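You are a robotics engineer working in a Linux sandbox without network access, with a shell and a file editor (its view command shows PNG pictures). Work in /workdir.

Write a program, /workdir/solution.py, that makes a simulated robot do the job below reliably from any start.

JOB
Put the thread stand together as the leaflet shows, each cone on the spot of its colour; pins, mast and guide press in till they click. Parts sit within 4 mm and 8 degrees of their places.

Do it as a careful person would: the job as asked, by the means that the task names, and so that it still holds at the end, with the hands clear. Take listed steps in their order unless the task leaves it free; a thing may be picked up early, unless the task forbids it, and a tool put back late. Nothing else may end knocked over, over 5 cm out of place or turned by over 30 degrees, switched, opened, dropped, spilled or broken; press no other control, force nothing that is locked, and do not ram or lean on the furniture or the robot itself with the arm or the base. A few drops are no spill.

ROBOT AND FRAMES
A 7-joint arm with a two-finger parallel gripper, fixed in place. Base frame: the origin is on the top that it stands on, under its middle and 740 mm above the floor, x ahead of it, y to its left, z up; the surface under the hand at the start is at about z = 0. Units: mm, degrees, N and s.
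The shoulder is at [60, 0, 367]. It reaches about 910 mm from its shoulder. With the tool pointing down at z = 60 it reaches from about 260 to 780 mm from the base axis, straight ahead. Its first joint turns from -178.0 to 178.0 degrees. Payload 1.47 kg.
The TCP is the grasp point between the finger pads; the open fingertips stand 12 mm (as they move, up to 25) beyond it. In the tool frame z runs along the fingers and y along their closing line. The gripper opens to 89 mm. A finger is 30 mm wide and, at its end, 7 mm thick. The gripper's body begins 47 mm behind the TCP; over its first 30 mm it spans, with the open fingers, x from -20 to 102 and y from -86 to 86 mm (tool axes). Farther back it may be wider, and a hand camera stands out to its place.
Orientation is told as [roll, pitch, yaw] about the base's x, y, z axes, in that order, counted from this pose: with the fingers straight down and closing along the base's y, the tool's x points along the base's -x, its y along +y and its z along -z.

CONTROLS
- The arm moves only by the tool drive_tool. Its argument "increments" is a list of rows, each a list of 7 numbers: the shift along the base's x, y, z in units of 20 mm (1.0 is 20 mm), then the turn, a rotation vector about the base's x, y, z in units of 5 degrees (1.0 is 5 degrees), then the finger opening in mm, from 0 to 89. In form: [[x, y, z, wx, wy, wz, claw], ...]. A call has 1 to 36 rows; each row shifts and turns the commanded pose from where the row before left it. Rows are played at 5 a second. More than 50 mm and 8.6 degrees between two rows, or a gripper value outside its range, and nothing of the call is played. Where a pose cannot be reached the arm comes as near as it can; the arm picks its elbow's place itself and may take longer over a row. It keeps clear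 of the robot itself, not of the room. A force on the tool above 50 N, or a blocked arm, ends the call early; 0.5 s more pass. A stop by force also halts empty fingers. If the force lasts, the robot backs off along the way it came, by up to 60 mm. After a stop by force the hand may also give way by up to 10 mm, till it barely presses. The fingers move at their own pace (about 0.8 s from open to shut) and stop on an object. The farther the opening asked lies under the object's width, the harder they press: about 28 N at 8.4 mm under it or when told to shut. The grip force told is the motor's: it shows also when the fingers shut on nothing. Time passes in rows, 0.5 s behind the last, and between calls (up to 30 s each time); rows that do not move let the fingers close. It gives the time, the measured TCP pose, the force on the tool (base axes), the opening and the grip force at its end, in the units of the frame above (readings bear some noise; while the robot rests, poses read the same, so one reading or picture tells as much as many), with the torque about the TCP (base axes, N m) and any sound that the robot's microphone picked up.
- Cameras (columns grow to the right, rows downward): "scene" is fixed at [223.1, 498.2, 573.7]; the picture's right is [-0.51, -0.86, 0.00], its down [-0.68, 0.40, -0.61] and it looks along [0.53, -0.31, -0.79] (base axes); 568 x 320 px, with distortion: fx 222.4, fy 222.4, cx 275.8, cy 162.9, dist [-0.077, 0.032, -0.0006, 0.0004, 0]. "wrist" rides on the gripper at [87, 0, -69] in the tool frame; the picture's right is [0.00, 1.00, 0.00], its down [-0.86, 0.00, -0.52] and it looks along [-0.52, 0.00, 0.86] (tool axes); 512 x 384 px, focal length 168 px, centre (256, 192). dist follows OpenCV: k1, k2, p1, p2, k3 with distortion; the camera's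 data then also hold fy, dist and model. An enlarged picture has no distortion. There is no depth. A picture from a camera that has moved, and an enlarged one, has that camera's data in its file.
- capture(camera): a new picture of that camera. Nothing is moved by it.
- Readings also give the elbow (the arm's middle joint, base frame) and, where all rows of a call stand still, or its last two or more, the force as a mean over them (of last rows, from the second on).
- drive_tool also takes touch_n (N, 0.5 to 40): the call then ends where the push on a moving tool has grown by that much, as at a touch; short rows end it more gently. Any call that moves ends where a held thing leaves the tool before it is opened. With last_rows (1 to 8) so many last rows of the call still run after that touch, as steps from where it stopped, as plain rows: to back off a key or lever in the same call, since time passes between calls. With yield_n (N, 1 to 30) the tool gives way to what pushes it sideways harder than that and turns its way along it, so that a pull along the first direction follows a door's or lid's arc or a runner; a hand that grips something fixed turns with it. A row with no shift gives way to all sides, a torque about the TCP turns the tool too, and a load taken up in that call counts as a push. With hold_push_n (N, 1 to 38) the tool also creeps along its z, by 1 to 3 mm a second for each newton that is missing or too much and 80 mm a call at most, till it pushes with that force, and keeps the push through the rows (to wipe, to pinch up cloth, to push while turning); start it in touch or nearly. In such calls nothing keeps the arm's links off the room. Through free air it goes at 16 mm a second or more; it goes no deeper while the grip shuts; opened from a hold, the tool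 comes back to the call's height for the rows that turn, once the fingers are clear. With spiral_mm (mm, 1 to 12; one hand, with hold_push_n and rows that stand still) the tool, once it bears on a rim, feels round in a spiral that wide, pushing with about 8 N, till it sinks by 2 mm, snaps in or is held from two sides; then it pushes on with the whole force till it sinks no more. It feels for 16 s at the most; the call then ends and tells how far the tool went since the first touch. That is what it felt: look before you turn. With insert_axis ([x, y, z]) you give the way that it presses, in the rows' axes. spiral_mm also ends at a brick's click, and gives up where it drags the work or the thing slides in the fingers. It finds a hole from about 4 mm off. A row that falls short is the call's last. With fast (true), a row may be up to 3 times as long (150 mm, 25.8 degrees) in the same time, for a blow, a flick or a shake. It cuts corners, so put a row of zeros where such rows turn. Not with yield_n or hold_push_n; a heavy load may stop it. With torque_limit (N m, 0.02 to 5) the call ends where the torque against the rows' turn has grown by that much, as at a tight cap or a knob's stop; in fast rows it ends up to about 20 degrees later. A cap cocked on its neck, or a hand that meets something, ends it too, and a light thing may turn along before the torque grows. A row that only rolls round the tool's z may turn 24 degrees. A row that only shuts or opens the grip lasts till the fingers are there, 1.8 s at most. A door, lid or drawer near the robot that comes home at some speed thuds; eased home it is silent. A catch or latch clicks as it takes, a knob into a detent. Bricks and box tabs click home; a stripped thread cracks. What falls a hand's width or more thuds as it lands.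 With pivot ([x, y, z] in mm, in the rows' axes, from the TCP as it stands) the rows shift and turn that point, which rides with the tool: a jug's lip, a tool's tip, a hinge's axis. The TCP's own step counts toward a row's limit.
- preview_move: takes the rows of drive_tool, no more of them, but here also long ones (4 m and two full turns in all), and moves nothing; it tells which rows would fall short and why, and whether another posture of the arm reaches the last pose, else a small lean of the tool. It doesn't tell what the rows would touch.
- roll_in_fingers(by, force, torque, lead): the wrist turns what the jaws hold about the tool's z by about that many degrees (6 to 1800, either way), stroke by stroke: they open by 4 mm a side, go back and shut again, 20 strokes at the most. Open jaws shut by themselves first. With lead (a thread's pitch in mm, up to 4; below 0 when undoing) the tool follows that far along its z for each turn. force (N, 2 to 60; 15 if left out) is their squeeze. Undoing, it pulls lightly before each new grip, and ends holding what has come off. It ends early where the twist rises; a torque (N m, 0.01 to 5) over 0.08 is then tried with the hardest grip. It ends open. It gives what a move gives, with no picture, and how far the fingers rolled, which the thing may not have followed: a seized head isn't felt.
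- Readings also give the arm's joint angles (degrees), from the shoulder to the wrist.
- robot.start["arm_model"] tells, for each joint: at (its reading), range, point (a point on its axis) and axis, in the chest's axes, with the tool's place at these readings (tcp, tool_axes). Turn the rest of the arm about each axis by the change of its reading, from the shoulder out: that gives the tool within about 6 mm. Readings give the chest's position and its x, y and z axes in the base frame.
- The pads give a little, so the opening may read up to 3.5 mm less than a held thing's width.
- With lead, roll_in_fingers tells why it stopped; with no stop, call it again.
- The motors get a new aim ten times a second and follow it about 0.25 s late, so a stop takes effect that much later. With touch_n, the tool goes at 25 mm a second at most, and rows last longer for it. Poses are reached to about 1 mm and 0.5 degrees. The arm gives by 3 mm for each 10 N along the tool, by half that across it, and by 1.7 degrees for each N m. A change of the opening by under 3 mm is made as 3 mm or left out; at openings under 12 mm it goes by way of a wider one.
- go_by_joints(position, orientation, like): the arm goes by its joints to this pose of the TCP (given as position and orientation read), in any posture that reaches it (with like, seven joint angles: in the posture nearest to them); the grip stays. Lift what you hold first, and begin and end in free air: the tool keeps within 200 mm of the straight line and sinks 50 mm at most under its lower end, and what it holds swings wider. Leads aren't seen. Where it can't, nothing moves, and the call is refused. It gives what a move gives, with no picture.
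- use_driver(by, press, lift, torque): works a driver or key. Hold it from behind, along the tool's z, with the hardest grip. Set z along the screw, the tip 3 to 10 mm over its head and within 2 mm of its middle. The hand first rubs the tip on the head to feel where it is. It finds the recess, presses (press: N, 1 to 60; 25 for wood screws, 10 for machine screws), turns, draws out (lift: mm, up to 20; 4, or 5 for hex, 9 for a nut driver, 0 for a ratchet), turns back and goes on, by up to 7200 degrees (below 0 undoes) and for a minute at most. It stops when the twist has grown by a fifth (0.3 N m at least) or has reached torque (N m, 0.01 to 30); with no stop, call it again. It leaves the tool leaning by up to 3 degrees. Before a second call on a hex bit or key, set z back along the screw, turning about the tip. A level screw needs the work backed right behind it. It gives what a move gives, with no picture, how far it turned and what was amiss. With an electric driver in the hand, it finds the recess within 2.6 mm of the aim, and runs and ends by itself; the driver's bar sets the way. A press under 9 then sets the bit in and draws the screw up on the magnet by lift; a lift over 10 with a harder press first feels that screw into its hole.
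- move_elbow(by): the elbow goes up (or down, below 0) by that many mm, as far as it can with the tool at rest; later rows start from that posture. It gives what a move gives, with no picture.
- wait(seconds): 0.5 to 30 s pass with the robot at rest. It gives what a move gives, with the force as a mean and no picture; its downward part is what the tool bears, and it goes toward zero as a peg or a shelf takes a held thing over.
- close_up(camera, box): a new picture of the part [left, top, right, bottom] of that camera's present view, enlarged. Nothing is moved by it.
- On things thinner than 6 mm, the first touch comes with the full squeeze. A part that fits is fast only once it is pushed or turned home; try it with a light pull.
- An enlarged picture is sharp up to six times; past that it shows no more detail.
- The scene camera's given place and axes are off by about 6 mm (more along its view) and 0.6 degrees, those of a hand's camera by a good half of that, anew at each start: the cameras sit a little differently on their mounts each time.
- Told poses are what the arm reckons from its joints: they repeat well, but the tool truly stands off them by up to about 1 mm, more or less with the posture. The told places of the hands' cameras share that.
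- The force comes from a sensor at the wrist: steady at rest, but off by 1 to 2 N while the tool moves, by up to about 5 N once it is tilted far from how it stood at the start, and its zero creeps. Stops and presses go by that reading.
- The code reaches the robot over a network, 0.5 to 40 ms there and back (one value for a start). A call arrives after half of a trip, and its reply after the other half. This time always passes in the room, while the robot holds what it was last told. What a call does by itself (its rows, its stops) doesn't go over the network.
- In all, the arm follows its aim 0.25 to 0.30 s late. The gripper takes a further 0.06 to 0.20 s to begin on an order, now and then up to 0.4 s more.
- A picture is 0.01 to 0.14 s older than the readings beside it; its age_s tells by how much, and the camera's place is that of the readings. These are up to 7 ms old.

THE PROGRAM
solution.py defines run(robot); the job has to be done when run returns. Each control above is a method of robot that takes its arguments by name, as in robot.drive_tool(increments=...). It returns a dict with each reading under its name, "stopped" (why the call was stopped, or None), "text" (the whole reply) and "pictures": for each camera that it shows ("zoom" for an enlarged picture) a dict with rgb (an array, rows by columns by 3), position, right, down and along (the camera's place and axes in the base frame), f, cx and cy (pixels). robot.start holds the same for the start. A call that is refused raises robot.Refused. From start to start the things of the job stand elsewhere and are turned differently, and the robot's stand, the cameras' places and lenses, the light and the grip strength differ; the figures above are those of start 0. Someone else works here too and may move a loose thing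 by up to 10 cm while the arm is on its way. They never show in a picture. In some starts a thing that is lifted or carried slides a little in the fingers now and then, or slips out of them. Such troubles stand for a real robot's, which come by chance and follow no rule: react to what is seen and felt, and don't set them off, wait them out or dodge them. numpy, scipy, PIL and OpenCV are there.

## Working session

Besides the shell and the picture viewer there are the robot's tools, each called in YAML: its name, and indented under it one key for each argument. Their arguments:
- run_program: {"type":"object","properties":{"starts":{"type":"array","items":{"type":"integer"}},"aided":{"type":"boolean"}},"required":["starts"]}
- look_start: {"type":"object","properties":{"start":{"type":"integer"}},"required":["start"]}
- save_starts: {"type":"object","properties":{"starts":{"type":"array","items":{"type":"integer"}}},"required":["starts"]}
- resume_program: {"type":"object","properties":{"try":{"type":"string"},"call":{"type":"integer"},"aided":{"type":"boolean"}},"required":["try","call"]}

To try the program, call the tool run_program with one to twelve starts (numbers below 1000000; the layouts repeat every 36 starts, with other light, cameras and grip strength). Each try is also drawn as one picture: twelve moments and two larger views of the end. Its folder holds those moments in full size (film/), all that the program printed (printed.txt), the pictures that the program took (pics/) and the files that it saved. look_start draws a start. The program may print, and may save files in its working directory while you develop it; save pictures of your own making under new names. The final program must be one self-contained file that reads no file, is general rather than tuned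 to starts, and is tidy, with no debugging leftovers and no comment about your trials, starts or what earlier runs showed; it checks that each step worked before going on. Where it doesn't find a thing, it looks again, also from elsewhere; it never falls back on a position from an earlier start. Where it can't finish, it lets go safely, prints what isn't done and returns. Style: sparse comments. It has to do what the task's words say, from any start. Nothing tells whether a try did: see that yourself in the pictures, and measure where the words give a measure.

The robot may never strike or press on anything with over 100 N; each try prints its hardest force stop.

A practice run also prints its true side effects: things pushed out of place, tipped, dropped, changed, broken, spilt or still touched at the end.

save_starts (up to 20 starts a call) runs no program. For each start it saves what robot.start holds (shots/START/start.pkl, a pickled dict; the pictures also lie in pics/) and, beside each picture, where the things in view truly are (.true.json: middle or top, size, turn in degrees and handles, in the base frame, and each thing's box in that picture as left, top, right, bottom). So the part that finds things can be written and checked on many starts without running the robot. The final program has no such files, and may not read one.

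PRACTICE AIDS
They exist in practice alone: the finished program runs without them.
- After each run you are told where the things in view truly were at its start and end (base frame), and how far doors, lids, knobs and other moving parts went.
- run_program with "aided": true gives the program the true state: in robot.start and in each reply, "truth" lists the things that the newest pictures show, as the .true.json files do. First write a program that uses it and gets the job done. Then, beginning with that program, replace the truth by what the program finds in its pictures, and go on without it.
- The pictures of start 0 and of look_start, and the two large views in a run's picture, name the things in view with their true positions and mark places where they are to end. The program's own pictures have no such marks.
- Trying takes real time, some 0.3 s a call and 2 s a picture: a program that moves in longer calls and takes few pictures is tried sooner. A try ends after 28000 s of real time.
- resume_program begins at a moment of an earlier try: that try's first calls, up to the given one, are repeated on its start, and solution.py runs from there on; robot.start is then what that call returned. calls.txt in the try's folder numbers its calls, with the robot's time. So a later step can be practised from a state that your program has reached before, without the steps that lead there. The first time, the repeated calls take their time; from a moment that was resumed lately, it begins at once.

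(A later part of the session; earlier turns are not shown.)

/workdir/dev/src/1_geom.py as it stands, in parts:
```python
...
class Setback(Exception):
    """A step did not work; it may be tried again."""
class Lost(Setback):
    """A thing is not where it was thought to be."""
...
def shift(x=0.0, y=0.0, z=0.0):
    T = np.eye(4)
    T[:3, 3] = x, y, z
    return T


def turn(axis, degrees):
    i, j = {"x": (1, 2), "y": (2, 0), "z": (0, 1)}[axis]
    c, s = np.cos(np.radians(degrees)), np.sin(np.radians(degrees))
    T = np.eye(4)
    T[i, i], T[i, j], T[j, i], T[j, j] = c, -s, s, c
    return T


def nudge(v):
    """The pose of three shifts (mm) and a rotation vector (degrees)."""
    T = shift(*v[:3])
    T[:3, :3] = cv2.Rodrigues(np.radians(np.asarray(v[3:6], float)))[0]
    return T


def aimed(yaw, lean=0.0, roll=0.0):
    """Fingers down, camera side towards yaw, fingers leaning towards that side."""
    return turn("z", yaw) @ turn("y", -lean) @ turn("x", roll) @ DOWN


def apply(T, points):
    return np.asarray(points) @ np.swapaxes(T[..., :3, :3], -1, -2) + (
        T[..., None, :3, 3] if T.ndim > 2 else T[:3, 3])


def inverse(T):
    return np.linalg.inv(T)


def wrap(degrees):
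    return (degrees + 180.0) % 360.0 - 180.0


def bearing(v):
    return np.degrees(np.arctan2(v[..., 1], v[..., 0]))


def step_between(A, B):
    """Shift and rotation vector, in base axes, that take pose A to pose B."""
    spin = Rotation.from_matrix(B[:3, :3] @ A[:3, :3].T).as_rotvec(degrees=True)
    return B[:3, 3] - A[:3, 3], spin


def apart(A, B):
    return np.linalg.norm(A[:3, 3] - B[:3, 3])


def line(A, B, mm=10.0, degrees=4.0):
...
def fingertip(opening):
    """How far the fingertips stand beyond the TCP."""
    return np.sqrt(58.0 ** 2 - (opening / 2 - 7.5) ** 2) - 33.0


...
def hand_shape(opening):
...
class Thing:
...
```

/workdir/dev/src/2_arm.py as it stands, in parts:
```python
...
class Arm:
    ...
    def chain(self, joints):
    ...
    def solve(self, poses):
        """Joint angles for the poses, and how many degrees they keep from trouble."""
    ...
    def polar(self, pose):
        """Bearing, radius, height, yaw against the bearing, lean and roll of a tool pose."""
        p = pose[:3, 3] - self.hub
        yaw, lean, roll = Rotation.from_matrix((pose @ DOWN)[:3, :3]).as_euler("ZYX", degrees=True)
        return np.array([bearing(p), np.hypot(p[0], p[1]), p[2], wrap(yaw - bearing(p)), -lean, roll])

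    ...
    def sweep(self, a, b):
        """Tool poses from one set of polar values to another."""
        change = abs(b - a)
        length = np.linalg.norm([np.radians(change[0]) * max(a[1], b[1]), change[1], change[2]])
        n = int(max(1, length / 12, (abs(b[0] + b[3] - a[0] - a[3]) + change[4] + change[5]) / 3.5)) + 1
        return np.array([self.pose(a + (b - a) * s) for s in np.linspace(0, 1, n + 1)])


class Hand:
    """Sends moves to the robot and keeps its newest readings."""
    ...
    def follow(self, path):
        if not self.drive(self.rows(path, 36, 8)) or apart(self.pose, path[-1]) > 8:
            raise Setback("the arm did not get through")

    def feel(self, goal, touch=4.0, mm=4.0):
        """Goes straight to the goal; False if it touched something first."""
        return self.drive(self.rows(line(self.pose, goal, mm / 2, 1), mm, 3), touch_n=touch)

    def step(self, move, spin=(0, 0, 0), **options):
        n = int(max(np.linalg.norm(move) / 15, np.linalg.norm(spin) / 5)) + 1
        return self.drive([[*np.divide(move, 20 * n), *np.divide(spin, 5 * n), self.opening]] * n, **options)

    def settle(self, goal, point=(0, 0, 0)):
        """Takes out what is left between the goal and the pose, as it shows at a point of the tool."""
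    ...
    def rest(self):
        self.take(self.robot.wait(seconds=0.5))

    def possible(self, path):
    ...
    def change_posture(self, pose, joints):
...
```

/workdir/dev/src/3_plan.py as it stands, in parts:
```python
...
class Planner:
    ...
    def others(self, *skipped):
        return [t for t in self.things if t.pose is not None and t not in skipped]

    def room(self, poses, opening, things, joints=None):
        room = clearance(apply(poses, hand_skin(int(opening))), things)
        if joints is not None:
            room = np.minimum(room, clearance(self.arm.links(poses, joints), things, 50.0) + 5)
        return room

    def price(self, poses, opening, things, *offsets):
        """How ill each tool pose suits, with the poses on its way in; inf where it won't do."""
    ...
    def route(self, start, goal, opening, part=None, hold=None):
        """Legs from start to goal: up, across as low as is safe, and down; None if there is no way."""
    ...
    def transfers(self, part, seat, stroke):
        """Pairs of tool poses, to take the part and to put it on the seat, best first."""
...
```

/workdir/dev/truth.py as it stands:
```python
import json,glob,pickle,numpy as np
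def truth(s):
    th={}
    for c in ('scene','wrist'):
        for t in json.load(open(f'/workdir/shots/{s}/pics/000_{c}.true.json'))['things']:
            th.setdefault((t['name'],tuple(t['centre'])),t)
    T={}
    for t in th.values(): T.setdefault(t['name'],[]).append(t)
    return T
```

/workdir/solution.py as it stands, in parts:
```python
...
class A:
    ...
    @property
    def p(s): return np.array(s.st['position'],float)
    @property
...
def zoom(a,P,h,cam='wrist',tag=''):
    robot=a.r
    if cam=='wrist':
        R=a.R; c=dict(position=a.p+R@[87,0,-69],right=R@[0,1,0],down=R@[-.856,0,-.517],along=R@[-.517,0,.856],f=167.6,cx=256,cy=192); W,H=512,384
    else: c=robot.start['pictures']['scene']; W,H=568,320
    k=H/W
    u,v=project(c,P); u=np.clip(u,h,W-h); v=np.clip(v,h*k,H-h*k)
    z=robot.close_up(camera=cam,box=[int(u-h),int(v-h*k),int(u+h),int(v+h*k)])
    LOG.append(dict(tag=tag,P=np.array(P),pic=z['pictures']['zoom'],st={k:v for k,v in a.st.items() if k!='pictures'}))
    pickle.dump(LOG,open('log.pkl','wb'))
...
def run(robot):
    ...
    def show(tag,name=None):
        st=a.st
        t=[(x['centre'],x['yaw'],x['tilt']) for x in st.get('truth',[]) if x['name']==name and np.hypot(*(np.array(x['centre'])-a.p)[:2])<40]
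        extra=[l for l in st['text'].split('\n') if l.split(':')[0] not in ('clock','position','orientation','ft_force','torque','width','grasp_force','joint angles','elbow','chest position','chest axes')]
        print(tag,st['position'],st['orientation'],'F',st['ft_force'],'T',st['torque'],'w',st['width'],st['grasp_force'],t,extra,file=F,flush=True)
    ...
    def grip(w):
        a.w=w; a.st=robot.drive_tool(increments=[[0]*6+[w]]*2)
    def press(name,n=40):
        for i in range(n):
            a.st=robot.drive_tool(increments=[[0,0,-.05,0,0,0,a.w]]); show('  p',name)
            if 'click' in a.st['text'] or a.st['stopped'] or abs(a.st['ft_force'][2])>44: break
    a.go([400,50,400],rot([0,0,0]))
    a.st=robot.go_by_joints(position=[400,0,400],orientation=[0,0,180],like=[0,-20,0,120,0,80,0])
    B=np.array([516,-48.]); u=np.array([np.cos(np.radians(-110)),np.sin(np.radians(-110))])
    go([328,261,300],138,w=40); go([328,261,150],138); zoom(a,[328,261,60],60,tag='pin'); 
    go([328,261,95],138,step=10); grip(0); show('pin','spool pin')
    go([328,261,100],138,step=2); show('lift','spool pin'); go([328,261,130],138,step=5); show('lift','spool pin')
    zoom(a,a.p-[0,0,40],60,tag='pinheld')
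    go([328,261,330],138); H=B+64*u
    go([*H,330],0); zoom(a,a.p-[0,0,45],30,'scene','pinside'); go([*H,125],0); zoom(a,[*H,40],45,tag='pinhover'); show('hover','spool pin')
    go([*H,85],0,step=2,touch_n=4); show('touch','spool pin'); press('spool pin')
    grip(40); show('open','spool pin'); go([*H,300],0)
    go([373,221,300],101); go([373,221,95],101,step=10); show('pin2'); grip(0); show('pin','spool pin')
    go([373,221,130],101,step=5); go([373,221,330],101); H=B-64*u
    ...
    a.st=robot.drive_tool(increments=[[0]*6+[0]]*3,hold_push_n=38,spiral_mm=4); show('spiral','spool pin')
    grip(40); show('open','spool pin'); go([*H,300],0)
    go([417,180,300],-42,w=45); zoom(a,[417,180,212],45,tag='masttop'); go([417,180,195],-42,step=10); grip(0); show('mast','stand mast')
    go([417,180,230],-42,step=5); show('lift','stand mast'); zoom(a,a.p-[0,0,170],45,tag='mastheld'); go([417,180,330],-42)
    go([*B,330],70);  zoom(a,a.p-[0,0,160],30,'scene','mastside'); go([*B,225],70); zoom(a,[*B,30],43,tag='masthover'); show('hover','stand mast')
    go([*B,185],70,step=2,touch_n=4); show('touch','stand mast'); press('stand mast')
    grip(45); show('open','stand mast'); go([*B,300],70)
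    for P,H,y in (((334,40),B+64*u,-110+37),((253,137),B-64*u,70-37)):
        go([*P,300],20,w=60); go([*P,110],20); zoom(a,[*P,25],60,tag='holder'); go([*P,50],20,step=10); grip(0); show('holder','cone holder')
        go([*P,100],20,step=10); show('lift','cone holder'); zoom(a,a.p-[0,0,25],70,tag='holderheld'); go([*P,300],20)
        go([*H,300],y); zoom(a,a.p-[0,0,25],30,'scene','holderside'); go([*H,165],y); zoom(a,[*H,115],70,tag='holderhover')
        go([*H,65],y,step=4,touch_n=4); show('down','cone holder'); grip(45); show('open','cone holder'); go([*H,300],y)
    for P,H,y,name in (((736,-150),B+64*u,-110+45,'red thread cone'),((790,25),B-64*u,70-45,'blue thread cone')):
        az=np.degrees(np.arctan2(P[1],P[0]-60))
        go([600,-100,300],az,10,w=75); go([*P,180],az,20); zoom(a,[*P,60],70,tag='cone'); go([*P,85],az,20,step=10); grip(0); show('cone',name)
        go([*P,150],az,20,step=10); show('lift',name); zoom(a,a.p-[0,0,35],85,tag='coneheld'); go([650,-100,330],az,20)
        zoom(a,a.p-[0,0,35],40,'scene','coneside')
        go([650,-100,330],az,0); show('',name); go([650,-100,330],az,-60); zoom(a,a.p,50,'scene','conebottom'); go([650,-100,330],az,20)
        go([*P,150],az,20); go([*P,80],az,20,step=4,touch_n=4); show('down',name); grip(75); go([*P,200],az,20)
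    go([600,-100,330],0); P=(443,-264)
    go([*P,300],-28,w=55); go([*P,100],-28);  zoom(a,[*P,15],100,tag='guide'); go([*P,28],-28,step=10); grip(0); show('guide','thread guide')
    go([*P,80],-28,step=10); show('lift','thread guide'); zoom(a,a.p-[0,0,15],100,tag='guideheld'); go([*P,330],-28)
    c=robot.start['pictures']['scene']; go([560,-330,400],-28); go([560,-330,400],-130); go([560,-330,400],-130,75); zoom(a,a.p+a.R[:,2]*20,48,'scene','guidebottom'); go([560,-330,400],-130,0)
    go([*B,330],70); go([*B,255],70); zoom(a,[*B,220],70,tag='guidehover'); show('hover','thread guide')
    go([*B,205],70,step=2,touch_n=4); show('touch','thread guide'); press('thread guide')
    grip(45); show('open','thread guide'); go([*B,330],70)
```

```bash
cd /workdir
cat > dev/src/4_eye.py <<'E'
# ---------------------------------------------------------------- pictures

CAMERA = shift(87, 0, -69) @ turn("y", -31.15) @ turn("z", 90)
FULL_CONTRAST = {"red": 0.3, "blue": 0.4, "dark": 0.35, "pale": 0.35, "mirror": 0.2}


def tone_of(rgb, tone):
    """How much the colours look like the tone, on a logarithmic scale."""
    r, g, b = np.moveaxis(np.log(np.maximum(rgb, 0) + 8), -1, 0)
    if tone == "red":
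        return r - g
    if tone == "blue":
        return b - r
    if tone == "dark":
        return 0.5 * np.minimum(b - r, 0.1) - (r + g + b) / 3
    least = np.minimum(np.minimum(r, g), b)
    return least - 0.7 * (np.maximum(np.maximum(r, g), b) - least)


def lookup(image, pixels):
    flat = (pixels.reshape(-1, pixels.shape[-2], 2) - 0.5).astype(np.float32)
    values = cv2.remap(image, flat, None, cv2.INTER_LINEAR, borderMode=cv2.BORDER_REPLICATE)
    return values.reshape(pixels.shape[:-1] + image.shape[2:])


def blocks(piece, pose, eye, rays, margin, reach=1.0):
    """Which of the rays from the eye meet the piece, grown by the margin, within their reach."""
    planes = piece.planes @ inverse(pose)
    slope = rays @ planes[:, :3].T
    slope[abs(slope) < 1e-9] = 1e-9
    at = -(planes[:, :3] @ eye + planes[:, 3] - margin) / slope
    enter = np.where(slope < 0, at, 0).max(1)
    return enter < np.where(slope > 0, at, np.inf).min(1).clip(max=reach)


class View:
    """A picture of the wrist camera, and the hand as it was in it."""

    def __init__(self, picture, tool, opening, mount):
        self.told = shift(*picture["position"])
        axes = np.c_[picture["right"], picture["down"], picture["along"]]
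        self.told[:3, :3] = Rotation.from_matrix(axes).as_matrix()
        self.f, self.centre = picture["f"], np.array([picture["cx"], picture["cy"]], float)
        self.rgb = cv2.GaussianBlur(np.asarray(picture["rgb"], np.float32), (0, 0), 0.7)
        self.size = np.array(self.rgb.shape[1::-1])
        self.tool, self.opening, self.mount = tool, int(opening), mount
        self.tones = {}

    @property
    def camera(self):
        return self.told @ self.mount

    def tone(self, tone):
        if tone not in self.tones:
            self.tones[tone] = tone_of(self.rgb, tone)
        return self.tones[tone]

    def project(self, points, camera=None):
        p = apply(inverse(self.camera if camera is None else camera), points)
        return self.centre + self.f * p[..., :2] / np.maximum(p[..., 2:], 1.0)

    def scale(self, point):
        """Pixels per millimetre at the point."""
        return self.f / max(apply(inverse(self.camera), point)[2], 20.0)

    def within(self, pixels, border=3):
        return ((pixels > border) & (pixels < self.size - border)).all(-1)

    def hand_mask(self):
        if "hand" not in self.tones:
            mask = np.zeros(self.rgb.shape[:2], np.uint8)
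            pieces = hand_shape(self.opening)
            for piece in pieces[:1] + pieces[6:]:
                corners = apply(self.tool, piece.corners)
                corners = corners[apply(inverse(self.camera), corners)[:, 2] > 10]
                cv2.fillConvexPoly(mask, cv2.convexHull(self.project(corners).round().astype(np.int32)), 1)
            grow = self.f * (0.05 if np.allclose(self.mount, np.eye(4)) else 0.017)
            self.tones["hand"] = (cv2.distanceTransform(1 - mask, cv2.DIST_L2, 3) < grow).astype(np.float32)
        return self.tones["hand"]

    def outline(self, thing, pose, others=()):
        """Visible points on the outlines of the thing's pieces: tone, points, outward normals, half width."""
        eye, found = self.camera[:3, 3], []
        for piece in thing.pieces:
            if piece.tone is None:
                continue
            pixels = self.project(apply(pose, piece.corners))
            hull = cv2.convexHull(pixels.astype(np.float32), returnPoints=False)[:, 0]
            sides = pixels[np.roll(hull, -1)] - pixels[hull]
            lengths = np.linalg.norm(sides, axis=1) + 1e-9
            ends = np.cumsum(lengths)
            n = int(np.clip(ends[-1] / 3, 12, 90))
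            along = (np.arange(n) + 0.5) * ends[-1] / n
            k = np.searchsorted(ends, along)
            share = (1 - (ends[k] - along) / lengths[k])[:, None]
            points = piece.corners[hull[k]] * (1 - share) + piece.corners[np.roll(hull, -1)[k]] * share
            normals = sides[k, ::-1] * (1, -1) / lengths[k, None]
            world = apply(pose, points)
            at = self.project(world)
            keep = self.within(at) & (lookup(self.hand_mask(), at) < 0.5)
            if not keep.any():
                continue
            beside = np.c_[(at + 1.5 * normals - self.centre) / self.f, np.ones(n)] @ self.camera[:3, :3].T
            for other in thing.pieces:
                if other is not piece and other.solid:
                    keep &= ~blocks(other, pose, eye, world - eye, -0.25)
                    if other.tone == piece.tone:
                        keep &= ~blocks(other, pose, eye, beside, 0.0, np.inf)
            for other in others:
                for block in other.pieces:
                    if block.solid:
                        keep &= ~blocks(block, other.pose, eye, world - eye, 1.5 if other.kind in HEIGHT else -2.0)
            if keep.any():
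                half = cv2.contourArea(pixels[hull].astype(np.float32)) / ends[-1]
                found.append((piece.tone, points[keep], normals[keep], half))
        return found

    def contrast(self, tone, inside, outside):
        if tone == "mirror":
            a, b = np.log(lookup(self.rgb, inside) + 8), np.log(lookup(self.rgb, outside) + 8)
            change = np.linalg.norm(a - b, axis=-1) / 1.7 - 0.03
        else:
            change = lookup(self.tone(tone), inside) - lookup(self.tone(tone), outside)
        return np.clip(change / FULL_CONTRAST[tone], 0, 1)

    def edges(self, tone, pixels, normals, reach):
        """How far along each normal the nearest fitting edge lies, and how clear it is."""
        steps = np.arange(-np.ceil(reach), np.ceil(reach) + 0.1, 0.5)
        at = pixels[:, None] + steps[:, None] * normals[:, None]
        n = normals[:, None]
        slope = np.linalg.norm(lookup(self.rgb, at + 0.7 * n) - lookup(self.rgb, at - 0.7 * n), axis=-1)
        clear = self.contrast(tone, at - 1.8 * n, at + 1.8 * n)
        peak = (slope[:, 1:-1] >= slope[:, :-2]) & (slope[:, 1:-1] >= slope[:, 2:])
        merit = (np.sqrt(slope) * clear * np.exp(-(steps / reach) ** 2))[:, 1:-1] * peak
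        rows, k = np.arange(len(pixels)), merit.argmax(1) + 1
        a, b, c = slope[rows, k - 1], slope[rows, k], slope[rows, k + 1]
        return steps[k] + 0.25 * np.clip((c - a) / np.maximum(2 * b - a - c, 1e-6), -1, 1), clear[rows, k] * peak[rows, k - 1]


def pose_slopes(pose_of, values):
    """The pose at the values, and at a small step in each of them."""
    return np.array([pose_of(values)] + [pose_of(values + step) for step in 0.01 * np.eye(len(values))])


def match(thing, views, spread, frame=None, others=(), rough=True):
    """Fits the thing's outlines to the views. Returns its pose and the share of the outline that was seen.

    spread tells how far it may be off: three shifts and three turns in the frame.
    """
    frame = shift(*thing.middle) if frame is None else frame
    free = np.flatnonzero(spread)
    start = inverse(frame) @ thing.pose

    def pose_of(values):
        change = np.zeros(6)
        change[free] = values * np.asarray(spread)[free]
        return frame @ nudge(change) @ start

    values = np.zeros(len(free))
    random = np.random.default_rng(0)
    for width, count in ((1.0, 1500), (0.3, 600), (0.1, 300)) if rough else ():
        tries = np.vstack([np.zeros(len(free)), random.normal(size=(count, len(free))) * width])
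        poses = pose_slopes(pose_of, values)
        scores, total = np.zeros(len(tries)), 1e-9
        for view in views:
            probe = max(1.5, 0.3 * width * max(spread[:3]) * view.scale(thing.middle))
            for tone, points, normals, half in view.outline(thing, poses[0], others):
                points, normals = points[::2], normals[::2]
                at = view.project(apply(poses, points))
                moved = at[0] + np.tensordot(tries, (at[1:] - at[0]) * 100, 1)
                weight = 0.3 if tone == "mirror" else 1.0
                scores += weight * view.contrast(tone, moved - min(probe, half) * normals, moved + probe * normals).sum(1)
                total += weight * len(points)
        values = values + tries[np.argmax(scores / total - 0.01 * ((values + tries) ** 2).sum(1))]
    seen = count = 0
    for reach in (1.6, 1.0, 0.6, 0.6):
        poses = pose_slopes(pose_of, values)
        terms = [term for view in views for term in edge_terms(view, thing, poses, [view.camera] * len(poses), reach, others)]
        if not terms:
            return thing.pose, 0.0
        slopes, misses, weights, firm = map(np.concatenate, zip(*terms))
        change, misses = robust_step(slopes, misses, weights, values)
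        values = values + change
        seen, count = (weights * (abs(misses) < 1.5))[firm].sum(), firm.sum()
    return pose_of(values), seen / max(count, 20)


def edge_terms(view, thing, poses, cameras, reach, others=()):
    """For each outline: slopes and misses (in units of the expected error), weights, and whether it counts."""
    scale = view.scale(apply(poses[0], (0, 0, HEIGHT.get(thing.kind, 0) / 2)))
    error = 0.45 + 0.12 * scale
    for tone, points, normals, _ in view.outline(thing, poses[0], others):
        at = np.array([view.project(apply(pose, points), camera) for pose, camera in zip(poses, cameras)])
        misses, clear = view.edges(tone, at[0], normals, 1.5 + reach * (1 + scale))
        slopes = ((at[1:] - at[0]) * normals).sum(-1).T * 100
        weights = np.clip(2 * clear - 0.3, 0, 1) * (0.4 if tone == "mirror" else 1.0)
        yield slopes / error, misses / error, weights, np.full(len(points), tone != "mirror")


def robust_step(slopes, misses, weights, values):
    """Least squares that shrugs off stray edges and keeps the values near zero."""
    change = np.zeros(len(values))
    for soft in (6, 4, 2.5, 1.5, 1.2, 1.2):
        w = 0.1 * weights / (1 + ((misses - slopes @ change) / soft) ** 2) ** 2
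        change = np.linalg.solve(slopes.T @ (slopes * w[:, None]) + np.eye(len(values)), slopes.T @ (w * misses) - values)
    return change, misses - slopes @ change


def calibrate(base, views, mount):
    """Finds how the camera sits on the hand, from views of the base from several sides."""
    spread = np.array([3, 3, 3, 0.4, 0.4, 0.4, 10, 10, 0.15, 0, 0, 5])
    start, values = base.pose, np.zeros(12)

    def base_of(v):
        return start @ nudge(v[6:] * spread[6:])

    def mount_of(v):
        return nudge(v[:6] * spread[:6])

    for reach in (8, 5, 3, 1.5, 1.0, 0.6):
        mount[:] = mount_of(values)
        poses, mounts = pose_slopes(base_of, values), pose_slopes(mount_of, values)
        terms = [term for view in views for term in edge_terms(view, base, poses, view.told @ mounts, reach)]
        slopes, misses, weights, _ = map(np.concatenate, zip(*terms))
        change, misses = robust_step(slopes / max(1, reach / 2), misses / max(1, reach / 2), weights, values)
        values = values + change
    mount[:], base.pose = mount_of(values), base_of(values)
    return (weights * (abs(misses) < 1.5)).mean()


E
cat > dev/src/6_job.py <<'E'
# ---------------------------------------------------------------- the job

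NAMES = {"pin": "spool pin", "mast": "mast", "holder": "cone holder", "red": "red cone",
         "blue": "blue cone", "guide": "thread guide", "base": "base"}
SEAT_Z = {"pin": BASE_TOP - PEG, "mast": BASE_TOP - PEG, "holder": BASE_TOP, "red": 25.0, "blue": 25.0, "guide": 200.0}
CLICKING = ("pin", "mast", "guide")
SURVEY = np.arange(-112.0, 113, 28)
SURVEY_BOXES = ((110, 0, 322, 159), (110, 90, 322, 249), (300, 0, 512, 159), (300, 90, 512, 249))


class Job:
    def __init__(self, robot):
        self.robot = robot
        self.arm, self.hand = Arm(robot.start), Hand(robot)
        self.mount = np.eye(4)
        self.things = [Thing("stand", np.eye(4))] + [
            Thing(kind) for kind in ("leaflet", "wall", "board", "base", "pin", "pin", "mast",
                                     "holder", "holder", "red", "blue", "guide")]
        self.base = self.all("base")[0]
        self.planner = Planner(self.arm, self.things)

    def all(self, kind):
        return [t for t in self.things if t.kind == kind]

    # -------- moving

    def travel(self, goal):
        hand = self.hand
        opening = hand.opening if hand.held is None else hand.width
        legs = self.planner.route(hand.pose, goal, opening, hand.held, hand.hold)
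        if legs is None:
            raise Setback("no free way")
        if not hand.possible(np.concatenate(legs)):
            raise Setback("the arm cannot go that way")
        for leg in legs:
            if hand.held is None and leg is legs[-1]:
                self.tidy_posture()
            hand.follow(leg)

    def tidy_posture(self):
        """Brings the elbow back up when it has wandered, if there is room for that."""
        hand = self.hand
        joints, spare = self.arm.solve(hand.pose[None])
        now = np.array(hand.reply["joint angles"])
        elbow = self.arm.chain(np.array([now, joints[0]]))[0][:, 3]
        astray = np.linalg.norm(elbow[0] - elbow[1]) > 50 or abs(now[2]) > 45
        if astray and spare[0] > 3 and self.planner.room(hand.pose[None], hand.opening, self.planner.others())[0] > 45:
            hand.change_posture(hand.pose, joints[0])

    def push(self, depth, limit, stride=1.5):
        """Pushes down by small steps, giving way sideways, till the depth, the force or a click. Then eases off."""
        hand = self.hand
        hand.rest()
        zero, top, anchor = hand.force, hand.pose[2, 3], hand.pose[:2, 3]
        spent, force = np.zeros(3), np.zeros(3)
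        hand.clicked = False
        for _ in range(int((depth + 1.2 * limit) / stride) + 4):
            here = hand.pose[:3, 3]
            if force[2] < 5:
                anchor, spent = here[:2], np.zeros(3)
            side = np.clip(0.08 * force[:2] * (np.hypot(*force[:2]) > 1) + 0.7 * (anchor - here[:2]), -1.5, 1.5)
            move = np.r_[side, -min(stride, max(0.6, (limit - force[2]) / 4))]
            through = hand.step(move)
            spent += move
            force = hand.force - zero
            if not through:
                return force[2]
            if hand.clicked or force[2] >= limit or top - hand.pose[2, 3] > depth:
                break
        if force[2] > 3:
            hand.step(-spent + (0, 0, 1))
        return force[2]

    # -------- looking

    def picture(self, box):
        reply = self.robot.close_up(camera="wrist", box=[int(v) for v in box])
        return View(reply["pictures"]["zoom"], self.hand.pose, self.hand.width, self.mount)

    def look(self, points, margin):
        """An enlarged picture that holds the points with a margin (mm) around them."""
        self.hand.rest()
        camera = self.robot.start["pictures"]["wrist"]
        size = np.array(camera["rgb"].shape[1::-1])
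        p = apply(inverse(self.hand.pose @ CAMERA @ self.mount), np.atleast_2d(points))
        depth = np.maximum(p[:, 2:], 20)
        at = (camera["cx"], camera["cy"]) + camera["f"] * p[:, :2] / depth
        low = np.clip((at - camera["f"] * margin / depth).min(0), 0, size)
        high = np.clip((at + camera["f"] * margin / depth).max(0), 0, size)
        span = np.clip(4 * np.ceil(((high - low) * (1, 4 / 3)).max() / 4), 88, size[0]) * np.array([1, 0.75])
        corner = np.clip((low + high - span) // 2, 0, size - span)
        return self.picture([*corner, *(corner + span)])

    def look_at(self, thing, margin):
        corners = np.vstack([piece.corners for piece in thing.pieces])
        return self.look(apply(thing.pose, corners), margin)

    def sweep_views(self, bearings):
        views = []
        for around in bearings:
            self.travel(self.arm.pose([around, 340, 380, 90, 15, 0]))
            self.hand.rest()
            views += [self.picture(box) for box in SURVEY_BOXES]
        return views

    def viewpoints(self, point, distance, count, leans=(0, -15, 15, -30)):
        """Free tool poses that look at the point from different sides."""
        angles = np.array([(yaw, lean) for yaw in range(0, 360, 15) for lean in leans])
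        poses = np.array([shift(*point) @ aimed(*a) @ shift(z=-distance) for a in angles])
        things = self.planner.others()
        costs = self.planner.price(poses, self.hand.opening, things) + abs(angles[:, 1]) / 30
        costs += 0.2 * np.maximum(0, 35 - self.planner.room(poses, self.hand.opening, things))
        chosen = []
        while len(chosen) < count and np.isfinite(costs.min()):
            best = costs.argmin()
            chosen.append(poses[best])
            costs += 10 * np.maximum(0, 1 - abs(wrap(angles[:, 0] - angles[best, 0])) / (330 / max(count, 3)))
        return sorted(chosen, key=lambda pose: -self.arm.polar(pose)[3])

    def begin(self):
        hand, arm = self.hand, self.arm
        here = arm.polar(hand.pose)
        hand.follow(line(hand.pose, shift(z=max(0, 400 - here[2])) @ hand.pose))
        here = arm.polar(hand.pose)
        inward = here.copy()
        inward[1] = np.clip(here[1], 330, 380)
        hand.follow(arm.sweep(here, inward))
        goal = arm.pose([here[0], 340, 410, 90, 0, 0])
        if not hand.change_posture(goal, arm.solve(goal[None])[0][0]):
            raise Setback("the arm cannot take up its working posture")
        self.find_all(self.sweep_views(SURVEY))
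        self.calibrate()

    def calibrate(self):
        views = []
        for pose in self.viewpoints(self.base.middle, 130, 4):
            self.travel(pose)
            views.append(self.look_at(self.base, 15))
        self.fit_mount(views)

    def fit_mount(self, views):
        if calibrate(self.base, views, self.mount) < 0.5:
            raise Lost(self.base)

    def sight(self, thing, spread, frame=None, margin=12):
        """Looks at the thing from here and brings its pose up to date; False if it is not seen there."""
        view = self.look_at(thing, margin)
        pose, seen = match(thing, [view], spread, frame, self.planner.others(thing))
        if seen > 0.5:
            thing.pose = pose
        return seen > 0.5

    def sight_base(self):
        if not self.sight(self.base, (4, 4, 0, 0, 0, 2)):
            raise Lost(self.base)
        for thing in self.things:
            if thing.seat is not None:
                thing.pose = self.base.pose @ thing.seat

    def sight_held(self):
        hand, part = self.hand, self.hand.held
        contact = hand.pose @ shift(z=GRIP[part.kind][1]) @ turn("y", self.arm.polar(hand.pose)[4])
        if not self.sight(part, (1.5, 0.2, 6, 0.15, 1.5, 0.3 if part.kind not in ROUND else 0), contact):
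            raise Setback("the held part is not seen")
        hand.hold = inverse(hand.pose) @ part.pose

    # -------- handling

    def holding_pose(self, seat):
        """The tool pose near the present one that brings the held part to the seat."""
        hand = self.hand
        spin = bearing((inverse(seat) @ hand.pose @ hand.hold)[:3, 0])
        if hand.held.kind not in ROUND:
            spin = 180 * round(spin / 180)
        return seat @ turn("z", spin) @ inverse(hand.hold)

    def plan(self, part, seat, stroke):
        hand, planner = self.hand, self.planner
        for _, pick, put, hold in planner.transfers(part, seat, stroke)[:20]:
            way = planner.route(hand.pose, pick @ shift(z=-STANDOFF), GRIP[part.kind][2])
            back = way and planner.route(shift(z=30) @ pick, shift(z=stroke + 40) @ put, LOOSE[part.kind], part, hold)
            if back and hand.possible(np.concatenate([*way, line(way[-1][-1], pick), *back, line(back[-1][-1], put)])):
                return inverse(part.pose) @ pick, put, hold
        raise Setback("no way to take it")

    def take(self, part, seat, stroke):
        """Takes the part up, and returns the tool pose that is planned for putting it on the seat."""
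        hand = self.hand
        hand.grip(GRIP[part.kind][2])
        for _ in range(4):
            come, put, hold = self.plan(part, seat, stroke)
            planned = part.pose
            self.travel(part.pose @ come @ shift(z=-STANDOFF))
            self.sight_loose(part, 6)
            if apart(planned, part.pose) < 7 and np.linalg.norm(step_between(planned, part.pose)[1]) < 6:
                break
        for back in (STANDOFF / 2, 0):
            goal = part.pose @ come @ shift(z=-back)
            if not hand.feel(goal, 5, 5):
                hand.step(-20 * goal[:3, 2])
                raise Lost(part)
            if back:
                self.sight_loose(part, 2)
        hand.settle(part.pose @ come)
        hand.grip(0)
        low, high = WIDTH[part.kind]
        if not low < hand.width < high:
            hand.grip(GRIP[part.kind][2])
            hand.feel(hand.pose @ shift(z=-STANDOFF), 8, 5)
            raise Lost(part)
        hand.held, hand.hold, part.seat = part, hold, None
        hand.feel(shift(z=30) @ hand.pose, 20, 5)
        return put

    def sight_loose(self, part, error):
        turning = 0 if part.kind in ROUND else error
        if not self.sight(part, (error, error, 0, 0, 0, turning), margin=2.5 * error + 5):
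            raise Lost(part)

    def put(self, put, offset):
        """Carries the held part over its seat and lowers it there."""
        hand, part = self.hand, self.hand.held
        stroke = STROKE[part.kind]
        self.travel(shift(z=stroke + 40) @ put)
        for gap in (8, 5):
            self.sight_base()
            self.sight_held()
            goal = self.holding_pose(self.base.pose @ offset)
            if not hand.feel(shift(z=stroke + gap) @ goal):
                raise Setback("something is in the way")
        for across in ((0, 0), (2, 0), (-2, 0), (0, 2), (0, -2), (4, 0), (-4, 0)):
            aim = turn("z", bearing(goal[:3, 0]))[:3, :2] @ across
            hand.settle(shift(*aim[:2], stroke + 4) @ goal, hand.hold[:3, 3])
            if self.lower(part, offset[2, 3]):
                return
            hand.feel(shift(z=stroke + 4) @ goal, 10)
            self.sight_held()
            goal = self.holding_pose(self.base.pose @ offset)
        raise Setback("it does not go on")

    def lower(self, part, height):
        hand = self.hand
        for _ in range(5):
            left = part.pose[2, 3] - height
            if left > 20 and hand.feel(shift(z=4 - left) @ hand.pose, 3, 3):
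                continue
            before = part.pose[2, 3]
            force = self.push(min(left + 6, 14), 12 if part.kind in CLICKING else 6)
            if force > 5 or hand.clicked:
                left = part.pose[2, 3] - height
                if left < 6 or before - part.pose[2, 3] < 2:
                    return left < 6
        return False

    def release(self):
        hand, part = self.hand, self.hand.held
        hand.held = None
        hand.grip(max(LOOSE[part.kind], hand.width + 12))
        hand.feel(hand.pose @ shift(z=-STANDOFF), 6, 5)

    def press(self, part):
        """Presses on the part's top with the shut fingertips till it clicks."""
        hand = self.hand
        top = apply(part.pose, (0, 0, HEIGHT[part.kind]))
        angles = np.array([(yaw, lean) for yaw in range(0, 360, 10) for lean in (0, -6, 6, -12)])
        poses = np.array([shift(*top) @ aimed(*a) @ shift(z=-fingertip(0)) for a in angles])
        costs = self.planner.price(poses, 0, self.planner.others(part), shift(z=40) @ poses) + abs(angles[:, 1]) / 2
        costs += [np.linalg.norm(step_between(hand.pose, pose)[1]) / 150 for pose in poses]
        goal = inverse(part.pose) @ poses[costs.argmin()]
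        self.travel(shift(z=40) @ part.pose @ goal)
        self.sight_base()
        hand.grip(0)
        hand.feel(shift(z=8) @ part.pose @ goal)
        hand.settle(shift(z=8) @ part.pose @ goal, (0, 0, 25))
        self.push(12, 48)
        clicked = hand.clicked
        hand.feel(shift(z=40) @ part.pose @ goal, 10)
        return clicked

    def install(self, part, x):
        offset = shift(x, 0, SEAT_Z[part.kind])
        put = self.take(part, self.base.pose @ offset, STROKE[part.kind])
        self.put(put, offset)
        clicked = self.hand.clicked
        part.seat = offset
        part.pose = self.base.pose @ offset
        self.release()
        if part.kind in CLICKING and not clicked and not self.press(part):
            print("no click")
        self.sight_base()

    def run(self):
        self.begin()
        mast = self.all("mast")[0]
        pins = sorted(self.all("pin"), key=lambda pin: -apart(pin.pose, mast.pose))
        steps = [*zip(pins, SPOT_X.values()), (mast, 0), *zip(self.all("holder"), SPOT_X.values()),
                 *[(self.all(colour)[0], x) for colour, x in SPOT_X.items()], (self.all("guide")[0], 0)]
        for part, x in steps:
            for _ in range(3):
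                try:
                    self.install(part, x)
                    break
                except Setback as trouble:
                    self.recover(part, trouble)
        self.hand.follow(line(self.hand.pose, shift(z=60) @ self.hand.pose))


def run(robot):
    Job(robot).run()
E
cat > dev/debug.py <<'E'


# ======== development aids (not part of the final program)
import pickle as _pk, traceback as _tb
_F = open('log.txt', 'w')
_REC = []
_KIND = {'thread stand base': 'base', 'cone holder': 'holder', 'red thread cone': 'red', 'blue thread cone': 'blue', 'spool pin': 'pin', 'stand mast': 'mast', 'thread guide': 'guide', 'leaflet': 'leaflet', 'parts board': 'board'}
def log(*a): print(*a, file=_F, flush=True)
def _r(v, n=1): return np.round(np.asarray(v, float), n).tolist()
class _Spy:
    def __init__(s, robot): s._r = robot; s.start = robot.start; s.Refused = robot.Refused; s.truth = robot.start.get('truth', []); s.n = 0; s.last = None
    def __getattr__(s, name):
        def call(**k):
            s.n += 1
            r = getattr(s._r, name)(**k)
            if 'truth' in r: s.truth = r['truth']
            if name == 'close_up': s.last = r['pictures']['zoom']
            x = [l for l in r['text'].split('\n') if l.startswith(('heard', 'out of', 'would fall', 'stopped'))]
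            if 'position' in r and name != 'wait':
                log('   #%d' % s.n, name[:5], len(k.get('increments', [])), r['position'], 'F', r['ft_force'], 'w', r['width'], r['grasp_force'], ' '.join(l[:70] for l in x))
            elif x: log('   #%d' % s.n, name[:5], ' '.join(l[:170] for l in x))
            return r
        return call
def _true(job, thing):
    c = [t for t in job.robot.truth if _KIND.get(t['name']) == thing.kind]
    return min(c, key=lambda t: np.linalg.norm(np.array(t['centre']) - thing.middle)) if c and thing.pose is not None else None
_pic0 = Job.picture
def _picture(self, box):
    v = _pic0(self, box)
    p = dict(self.robot.last); p['rgb'] = cv2.imencode('.png', p['rgb'])[1]
    v.index = len(_REC)
    _REC.append(dict(n=self.robot.n, pic=p, tool=v.tool, opening=v.opening, mount=self.mount.copy(), truth=self.robot.truth, things=[(t.kind, None if t.pose is None else t.pose.copy()) for t in self.things], calls=[]))
    return v
Job.picture = _picture
_match0 = match
def match(thing, views, spread, frame=None, others=(), rough=True):
    pose, seen = _match0(thing, views, spread, frame, others, rough)
    if len(views) <= 3 and hasattr(views[-1], 'index') and views[-1].index == len(_REC) - 1 and _JOB:
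        _REC[-1]['calls'].append(dict(kind=thing.kind, start=thing.pose.copy(), spread=spread, frame=frame, pose=pose, seen=seen, others=[(t.kind, t.pose.copy()) for t in others]))
        got = Thing(thing.kind, pose); t = _true(_JOB[0], got); mv, sp = step_between(thing.pose, pose)
        log(' fit', 'v%d' % views[-1].index, thing.kind, 'seen %.2f' % seen, 'at', _r(got.middle), 'moved', _r(mv), _r(sp), *(('err', _r(got.middle - t['centre']), 'tilt', t['tilt'], 'dyaw', _r((bearing(pose[:3, 0]) - t['yaw'] + 90) % 180 - 90) if thing.kind not in ROUND else '') if t else ()))
    return pose, seen
_JOB = []
def _trace(name):
    f = getattr(Job, name)
    def g(self, *a, **k):
        log('>', name, *[x.kind if isinstance(x, Thing) else x for x in a if not isinstance(x, (np.ndarray, list))], 'call', self.robot.n)
        try: r = f(self, *a, **k)
        except Setback as e:
            log('! ', name, type(e).__name__, *[x.kind if isinstance(x, Thing) else x for x in e.args]); raise
        if name in ('push', 'lower', 'press'): log('<', name, r)
        return r
    setattr(Job, name, g)
for _n in ('install', 'take', 'put', 'push', 'lower', 'press', 'release', 'calibrate', 'search', 'recover', 'stage', 'check'):
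    if hasattr(Job, _n): _trace(_n)
def run(robot):
    job = Job(_Spy(robot)); _JOB.append(job)
    try: job.run()
    except Exception: log(_tb.format_exc()); print(_tb.format_exc()[-600:])
    log('mount', _r(job.mount[:3, 3], 2), _r(Rotation.from_matrix(job.mount[:3, :3]).as_rotvec(degrees=True), 2))
    _pk.dump(_REC, open('rec.pkl', 'wb'))
E
cat > dev/aided.py <<'E'
def _pose(t):
    k = _KIND[t['name']]; c = t['centre']; T = shift(c[0], c[1], t['foot_top_z'][0]) @ turn('z', t['yaw'])
    return T @ shift(0, -96.5, 0) if k == 'leaflet' else T
def _find_all(self, views):
    seen = {}
    for L in [self.robot.start['truth']] + [r['truth'] for r in _REC]:
        for t in L: seen[(t['name'], tuple(t['centre']))] = t
    for kind in set(_KIND.values()):
        for th, t in zip(self.all(kind), [t for t in seen.values() if _KIND.get(t['name']) == kind][::-1]): th.pose = _pose(t)
    self.all('wall')[0].pose = self.all('leaflet')[0].pose
    log('missing', [t.kind for t in self.things if t.pose is None])
    self.base.pose = self.base.pose @ turn('z', 0 if match(self.base, views, (3, 3, 0, 0, 0, 2))[1] > .6 else 180)
Job.find_all = _find_all
def _recover(self, part, trouble):
    log('RECOVER', part.kind, type(trouble).__name__, [getattr(x, 'kind', x) for x in trouble.args])
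    print('trouble', part.kind, type(trouble).__name__, [getattr(x, 'kind', x) for x in trouble.args])
    if self.hand.held: raise RuntimeError('held')
    self.hand.grip(60)
    b = self.arm.polar(self.hand.pose)[0]
    self.sweep_views(np.clip(b + np.array([-28, 0, 28]), -112, 112))
    seen = {}
    for r in _REC[-12:]:
        for t in r['truth']: seen[(t['name'], tuple(t['centre']))] = t
    for th in self.things:
        c = [t for t in seen.values() if _KIND.get(t['name']) == th.kind and not any(o is not th and o.kind == th.kind and o.pose is not None and np.linalg.norm(o.middle - t['centre']) < 9 for o in self.things)]
        if c and th.seat is None and th.kind in HEIGHT:
            t = min(c, key=lambda t: np.linalg.norm(th.middle - t['centre']))
            if th is part: print('  now', t['centre'], t['tilt'])
            if t['tilt'] > 12: raise RuntimeError('lying')
            th.pose = _pose(t)
Job.recover = _recover
E
cat > dev/build.sh <<'E'
#!/bin/bash
cd /workdir; cat dev/src/*.py > solution.py
[ -n "$1" ] && cat dev/debug.py >> solution.py
[ -n "$1" ] && [ "$1" != debug ] && cat dev/$1.py >> solution.py
python3 -c "import ast;ast.parse(open('solution.py').read())"; wc -l solution.py
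E
chmod +x dev/build.sh; dev/build.sh aided
```

```text
1210 solution.py
```

run_program:
  starts: [3]
  aided: true

```text
start 3: the program ran to its end; ended at 60 s after 89 calls; force stops 0; side effects: none; picture: runs/008_start3/film.png
truly, at the start (base frame, mm): thread stand base middle [358.0, -142.0, 11.0], turned 42.0 degrees; cone holder middle [362.0, 35.0, 23.0], turned -54.0 degrees; red thread cone middle [514.0, -40.0, 50.0], turned 38.0 degrees; cone holder middle [263.0, -24.0, 23.0], turned 165.0 degrees; blue thread cone middle [526.0, -151.0, 50.0], turned -143.0 degrees; spool pin middle [203.0, 198.0, 57.0], turned -47.0 degrees; spool pin middle [244.0, 154.0, 57.0], turned -47.0 degrees; stand mast middle [286.0, 111.0, 111.0], turned -47.0 degrees; thread guide middle [668.0, -125.0, 11.0], turned 158.0 degrees; leaflet middle [519.0, 209.0, 133.0], turned -42.0 degrees; parts board middle [244.0, 154.0, 11.0], turned -47.0 degrees
truly, at the end (base frame, mm): thread stand base middle [358.0, -142.0, 11.0], turned 42.0 degrees; cone holder middle [362.0, 35.0, 23.0], turned -54.0 degrees; red thread cone middle [514.0, -40.0, 50.0], turned 38.0 degrees; cone holder middle [263.0, -24.0, 23.0], turned 165.0 degrees; blue thread cone middle [526.0, -151.0, 50.0], turned -143.0 degrees; spool pin middle [203.0, 198.0, 57.0], turned -47.0 degrees; spool pin middle [244.0, 154.0, 57.0], turned -47.0 degrees; thread guide middle [668.0, -125.0, 11.0], turned 158.0 degrees; parts board middle [244.0, 154.0, 11.0], turned -47.0 degrees; leaflet middle [519.0, 209.0, 133.0], turned -42.0 degrees
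Traceback (most recent call last):
  File "solution.py", line 1176, in run
    try: job.run()
         ~~~~~~~^^
  File "solution.py", line 1102, in run
    self.begin()
    ~~~~~~~~~~^^
  File "solution.py", line 941, in begin
    self.calibrate()
    ~~~~~~~~~~~~~~^^
  File "solution.py", line 1166, in g
    try: r = f(self, *a, **k)
             ~^^^^^^^^^^^^^^^
  File "solution.py", line 948, in calibrate
    self.fit_mount(views)
    ~~~~~~~~~~~~~~^^^^^^^
  File "solution.py", line 952, in fit_mount
    raise Lost(self.base)
<run_path>.Lost: <<run_path>.Thing object at 0x7f58b96e4640>
```

```bash
cd /workdir; grep -v '^   #' $(ls -d runs/* | tail -1)/log.txt | cut -c1-190 | head -70
```

```text
missing []
> calibrate call 71
!  calibrate Lost base
Traceback (most recent call last):
  File "solution.py", line 1176, in run
    try: job.run()
         ~~~~~~~^^
  File "solution.py", line 1102, in run
    self.begin()
    ~~~~~~~~~~^^
  File "solution.py", line 941, in begin
    self.calibrate()
    ~~~~~~~~~~~~~~^^
  File "solution.py", line 1166, in g
    try: r = f(self, *a, **k)
             ~^^^^^^^^^^^^^^^
  File "solution.py", line 948, in calibrate
    self.fit_mount(views)
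    ~~~~~~~~~~~~~~^^^^^^^
  File "solution.py", line 952, in fit_mount
    raise Lost(self.base)
<run_path>.Lost: <<run_path>.Thing object at 0x7f58b96e4640>

mount [-0.79, -0.01, 3.14] [-0.39, -0.22, -0.11]
```

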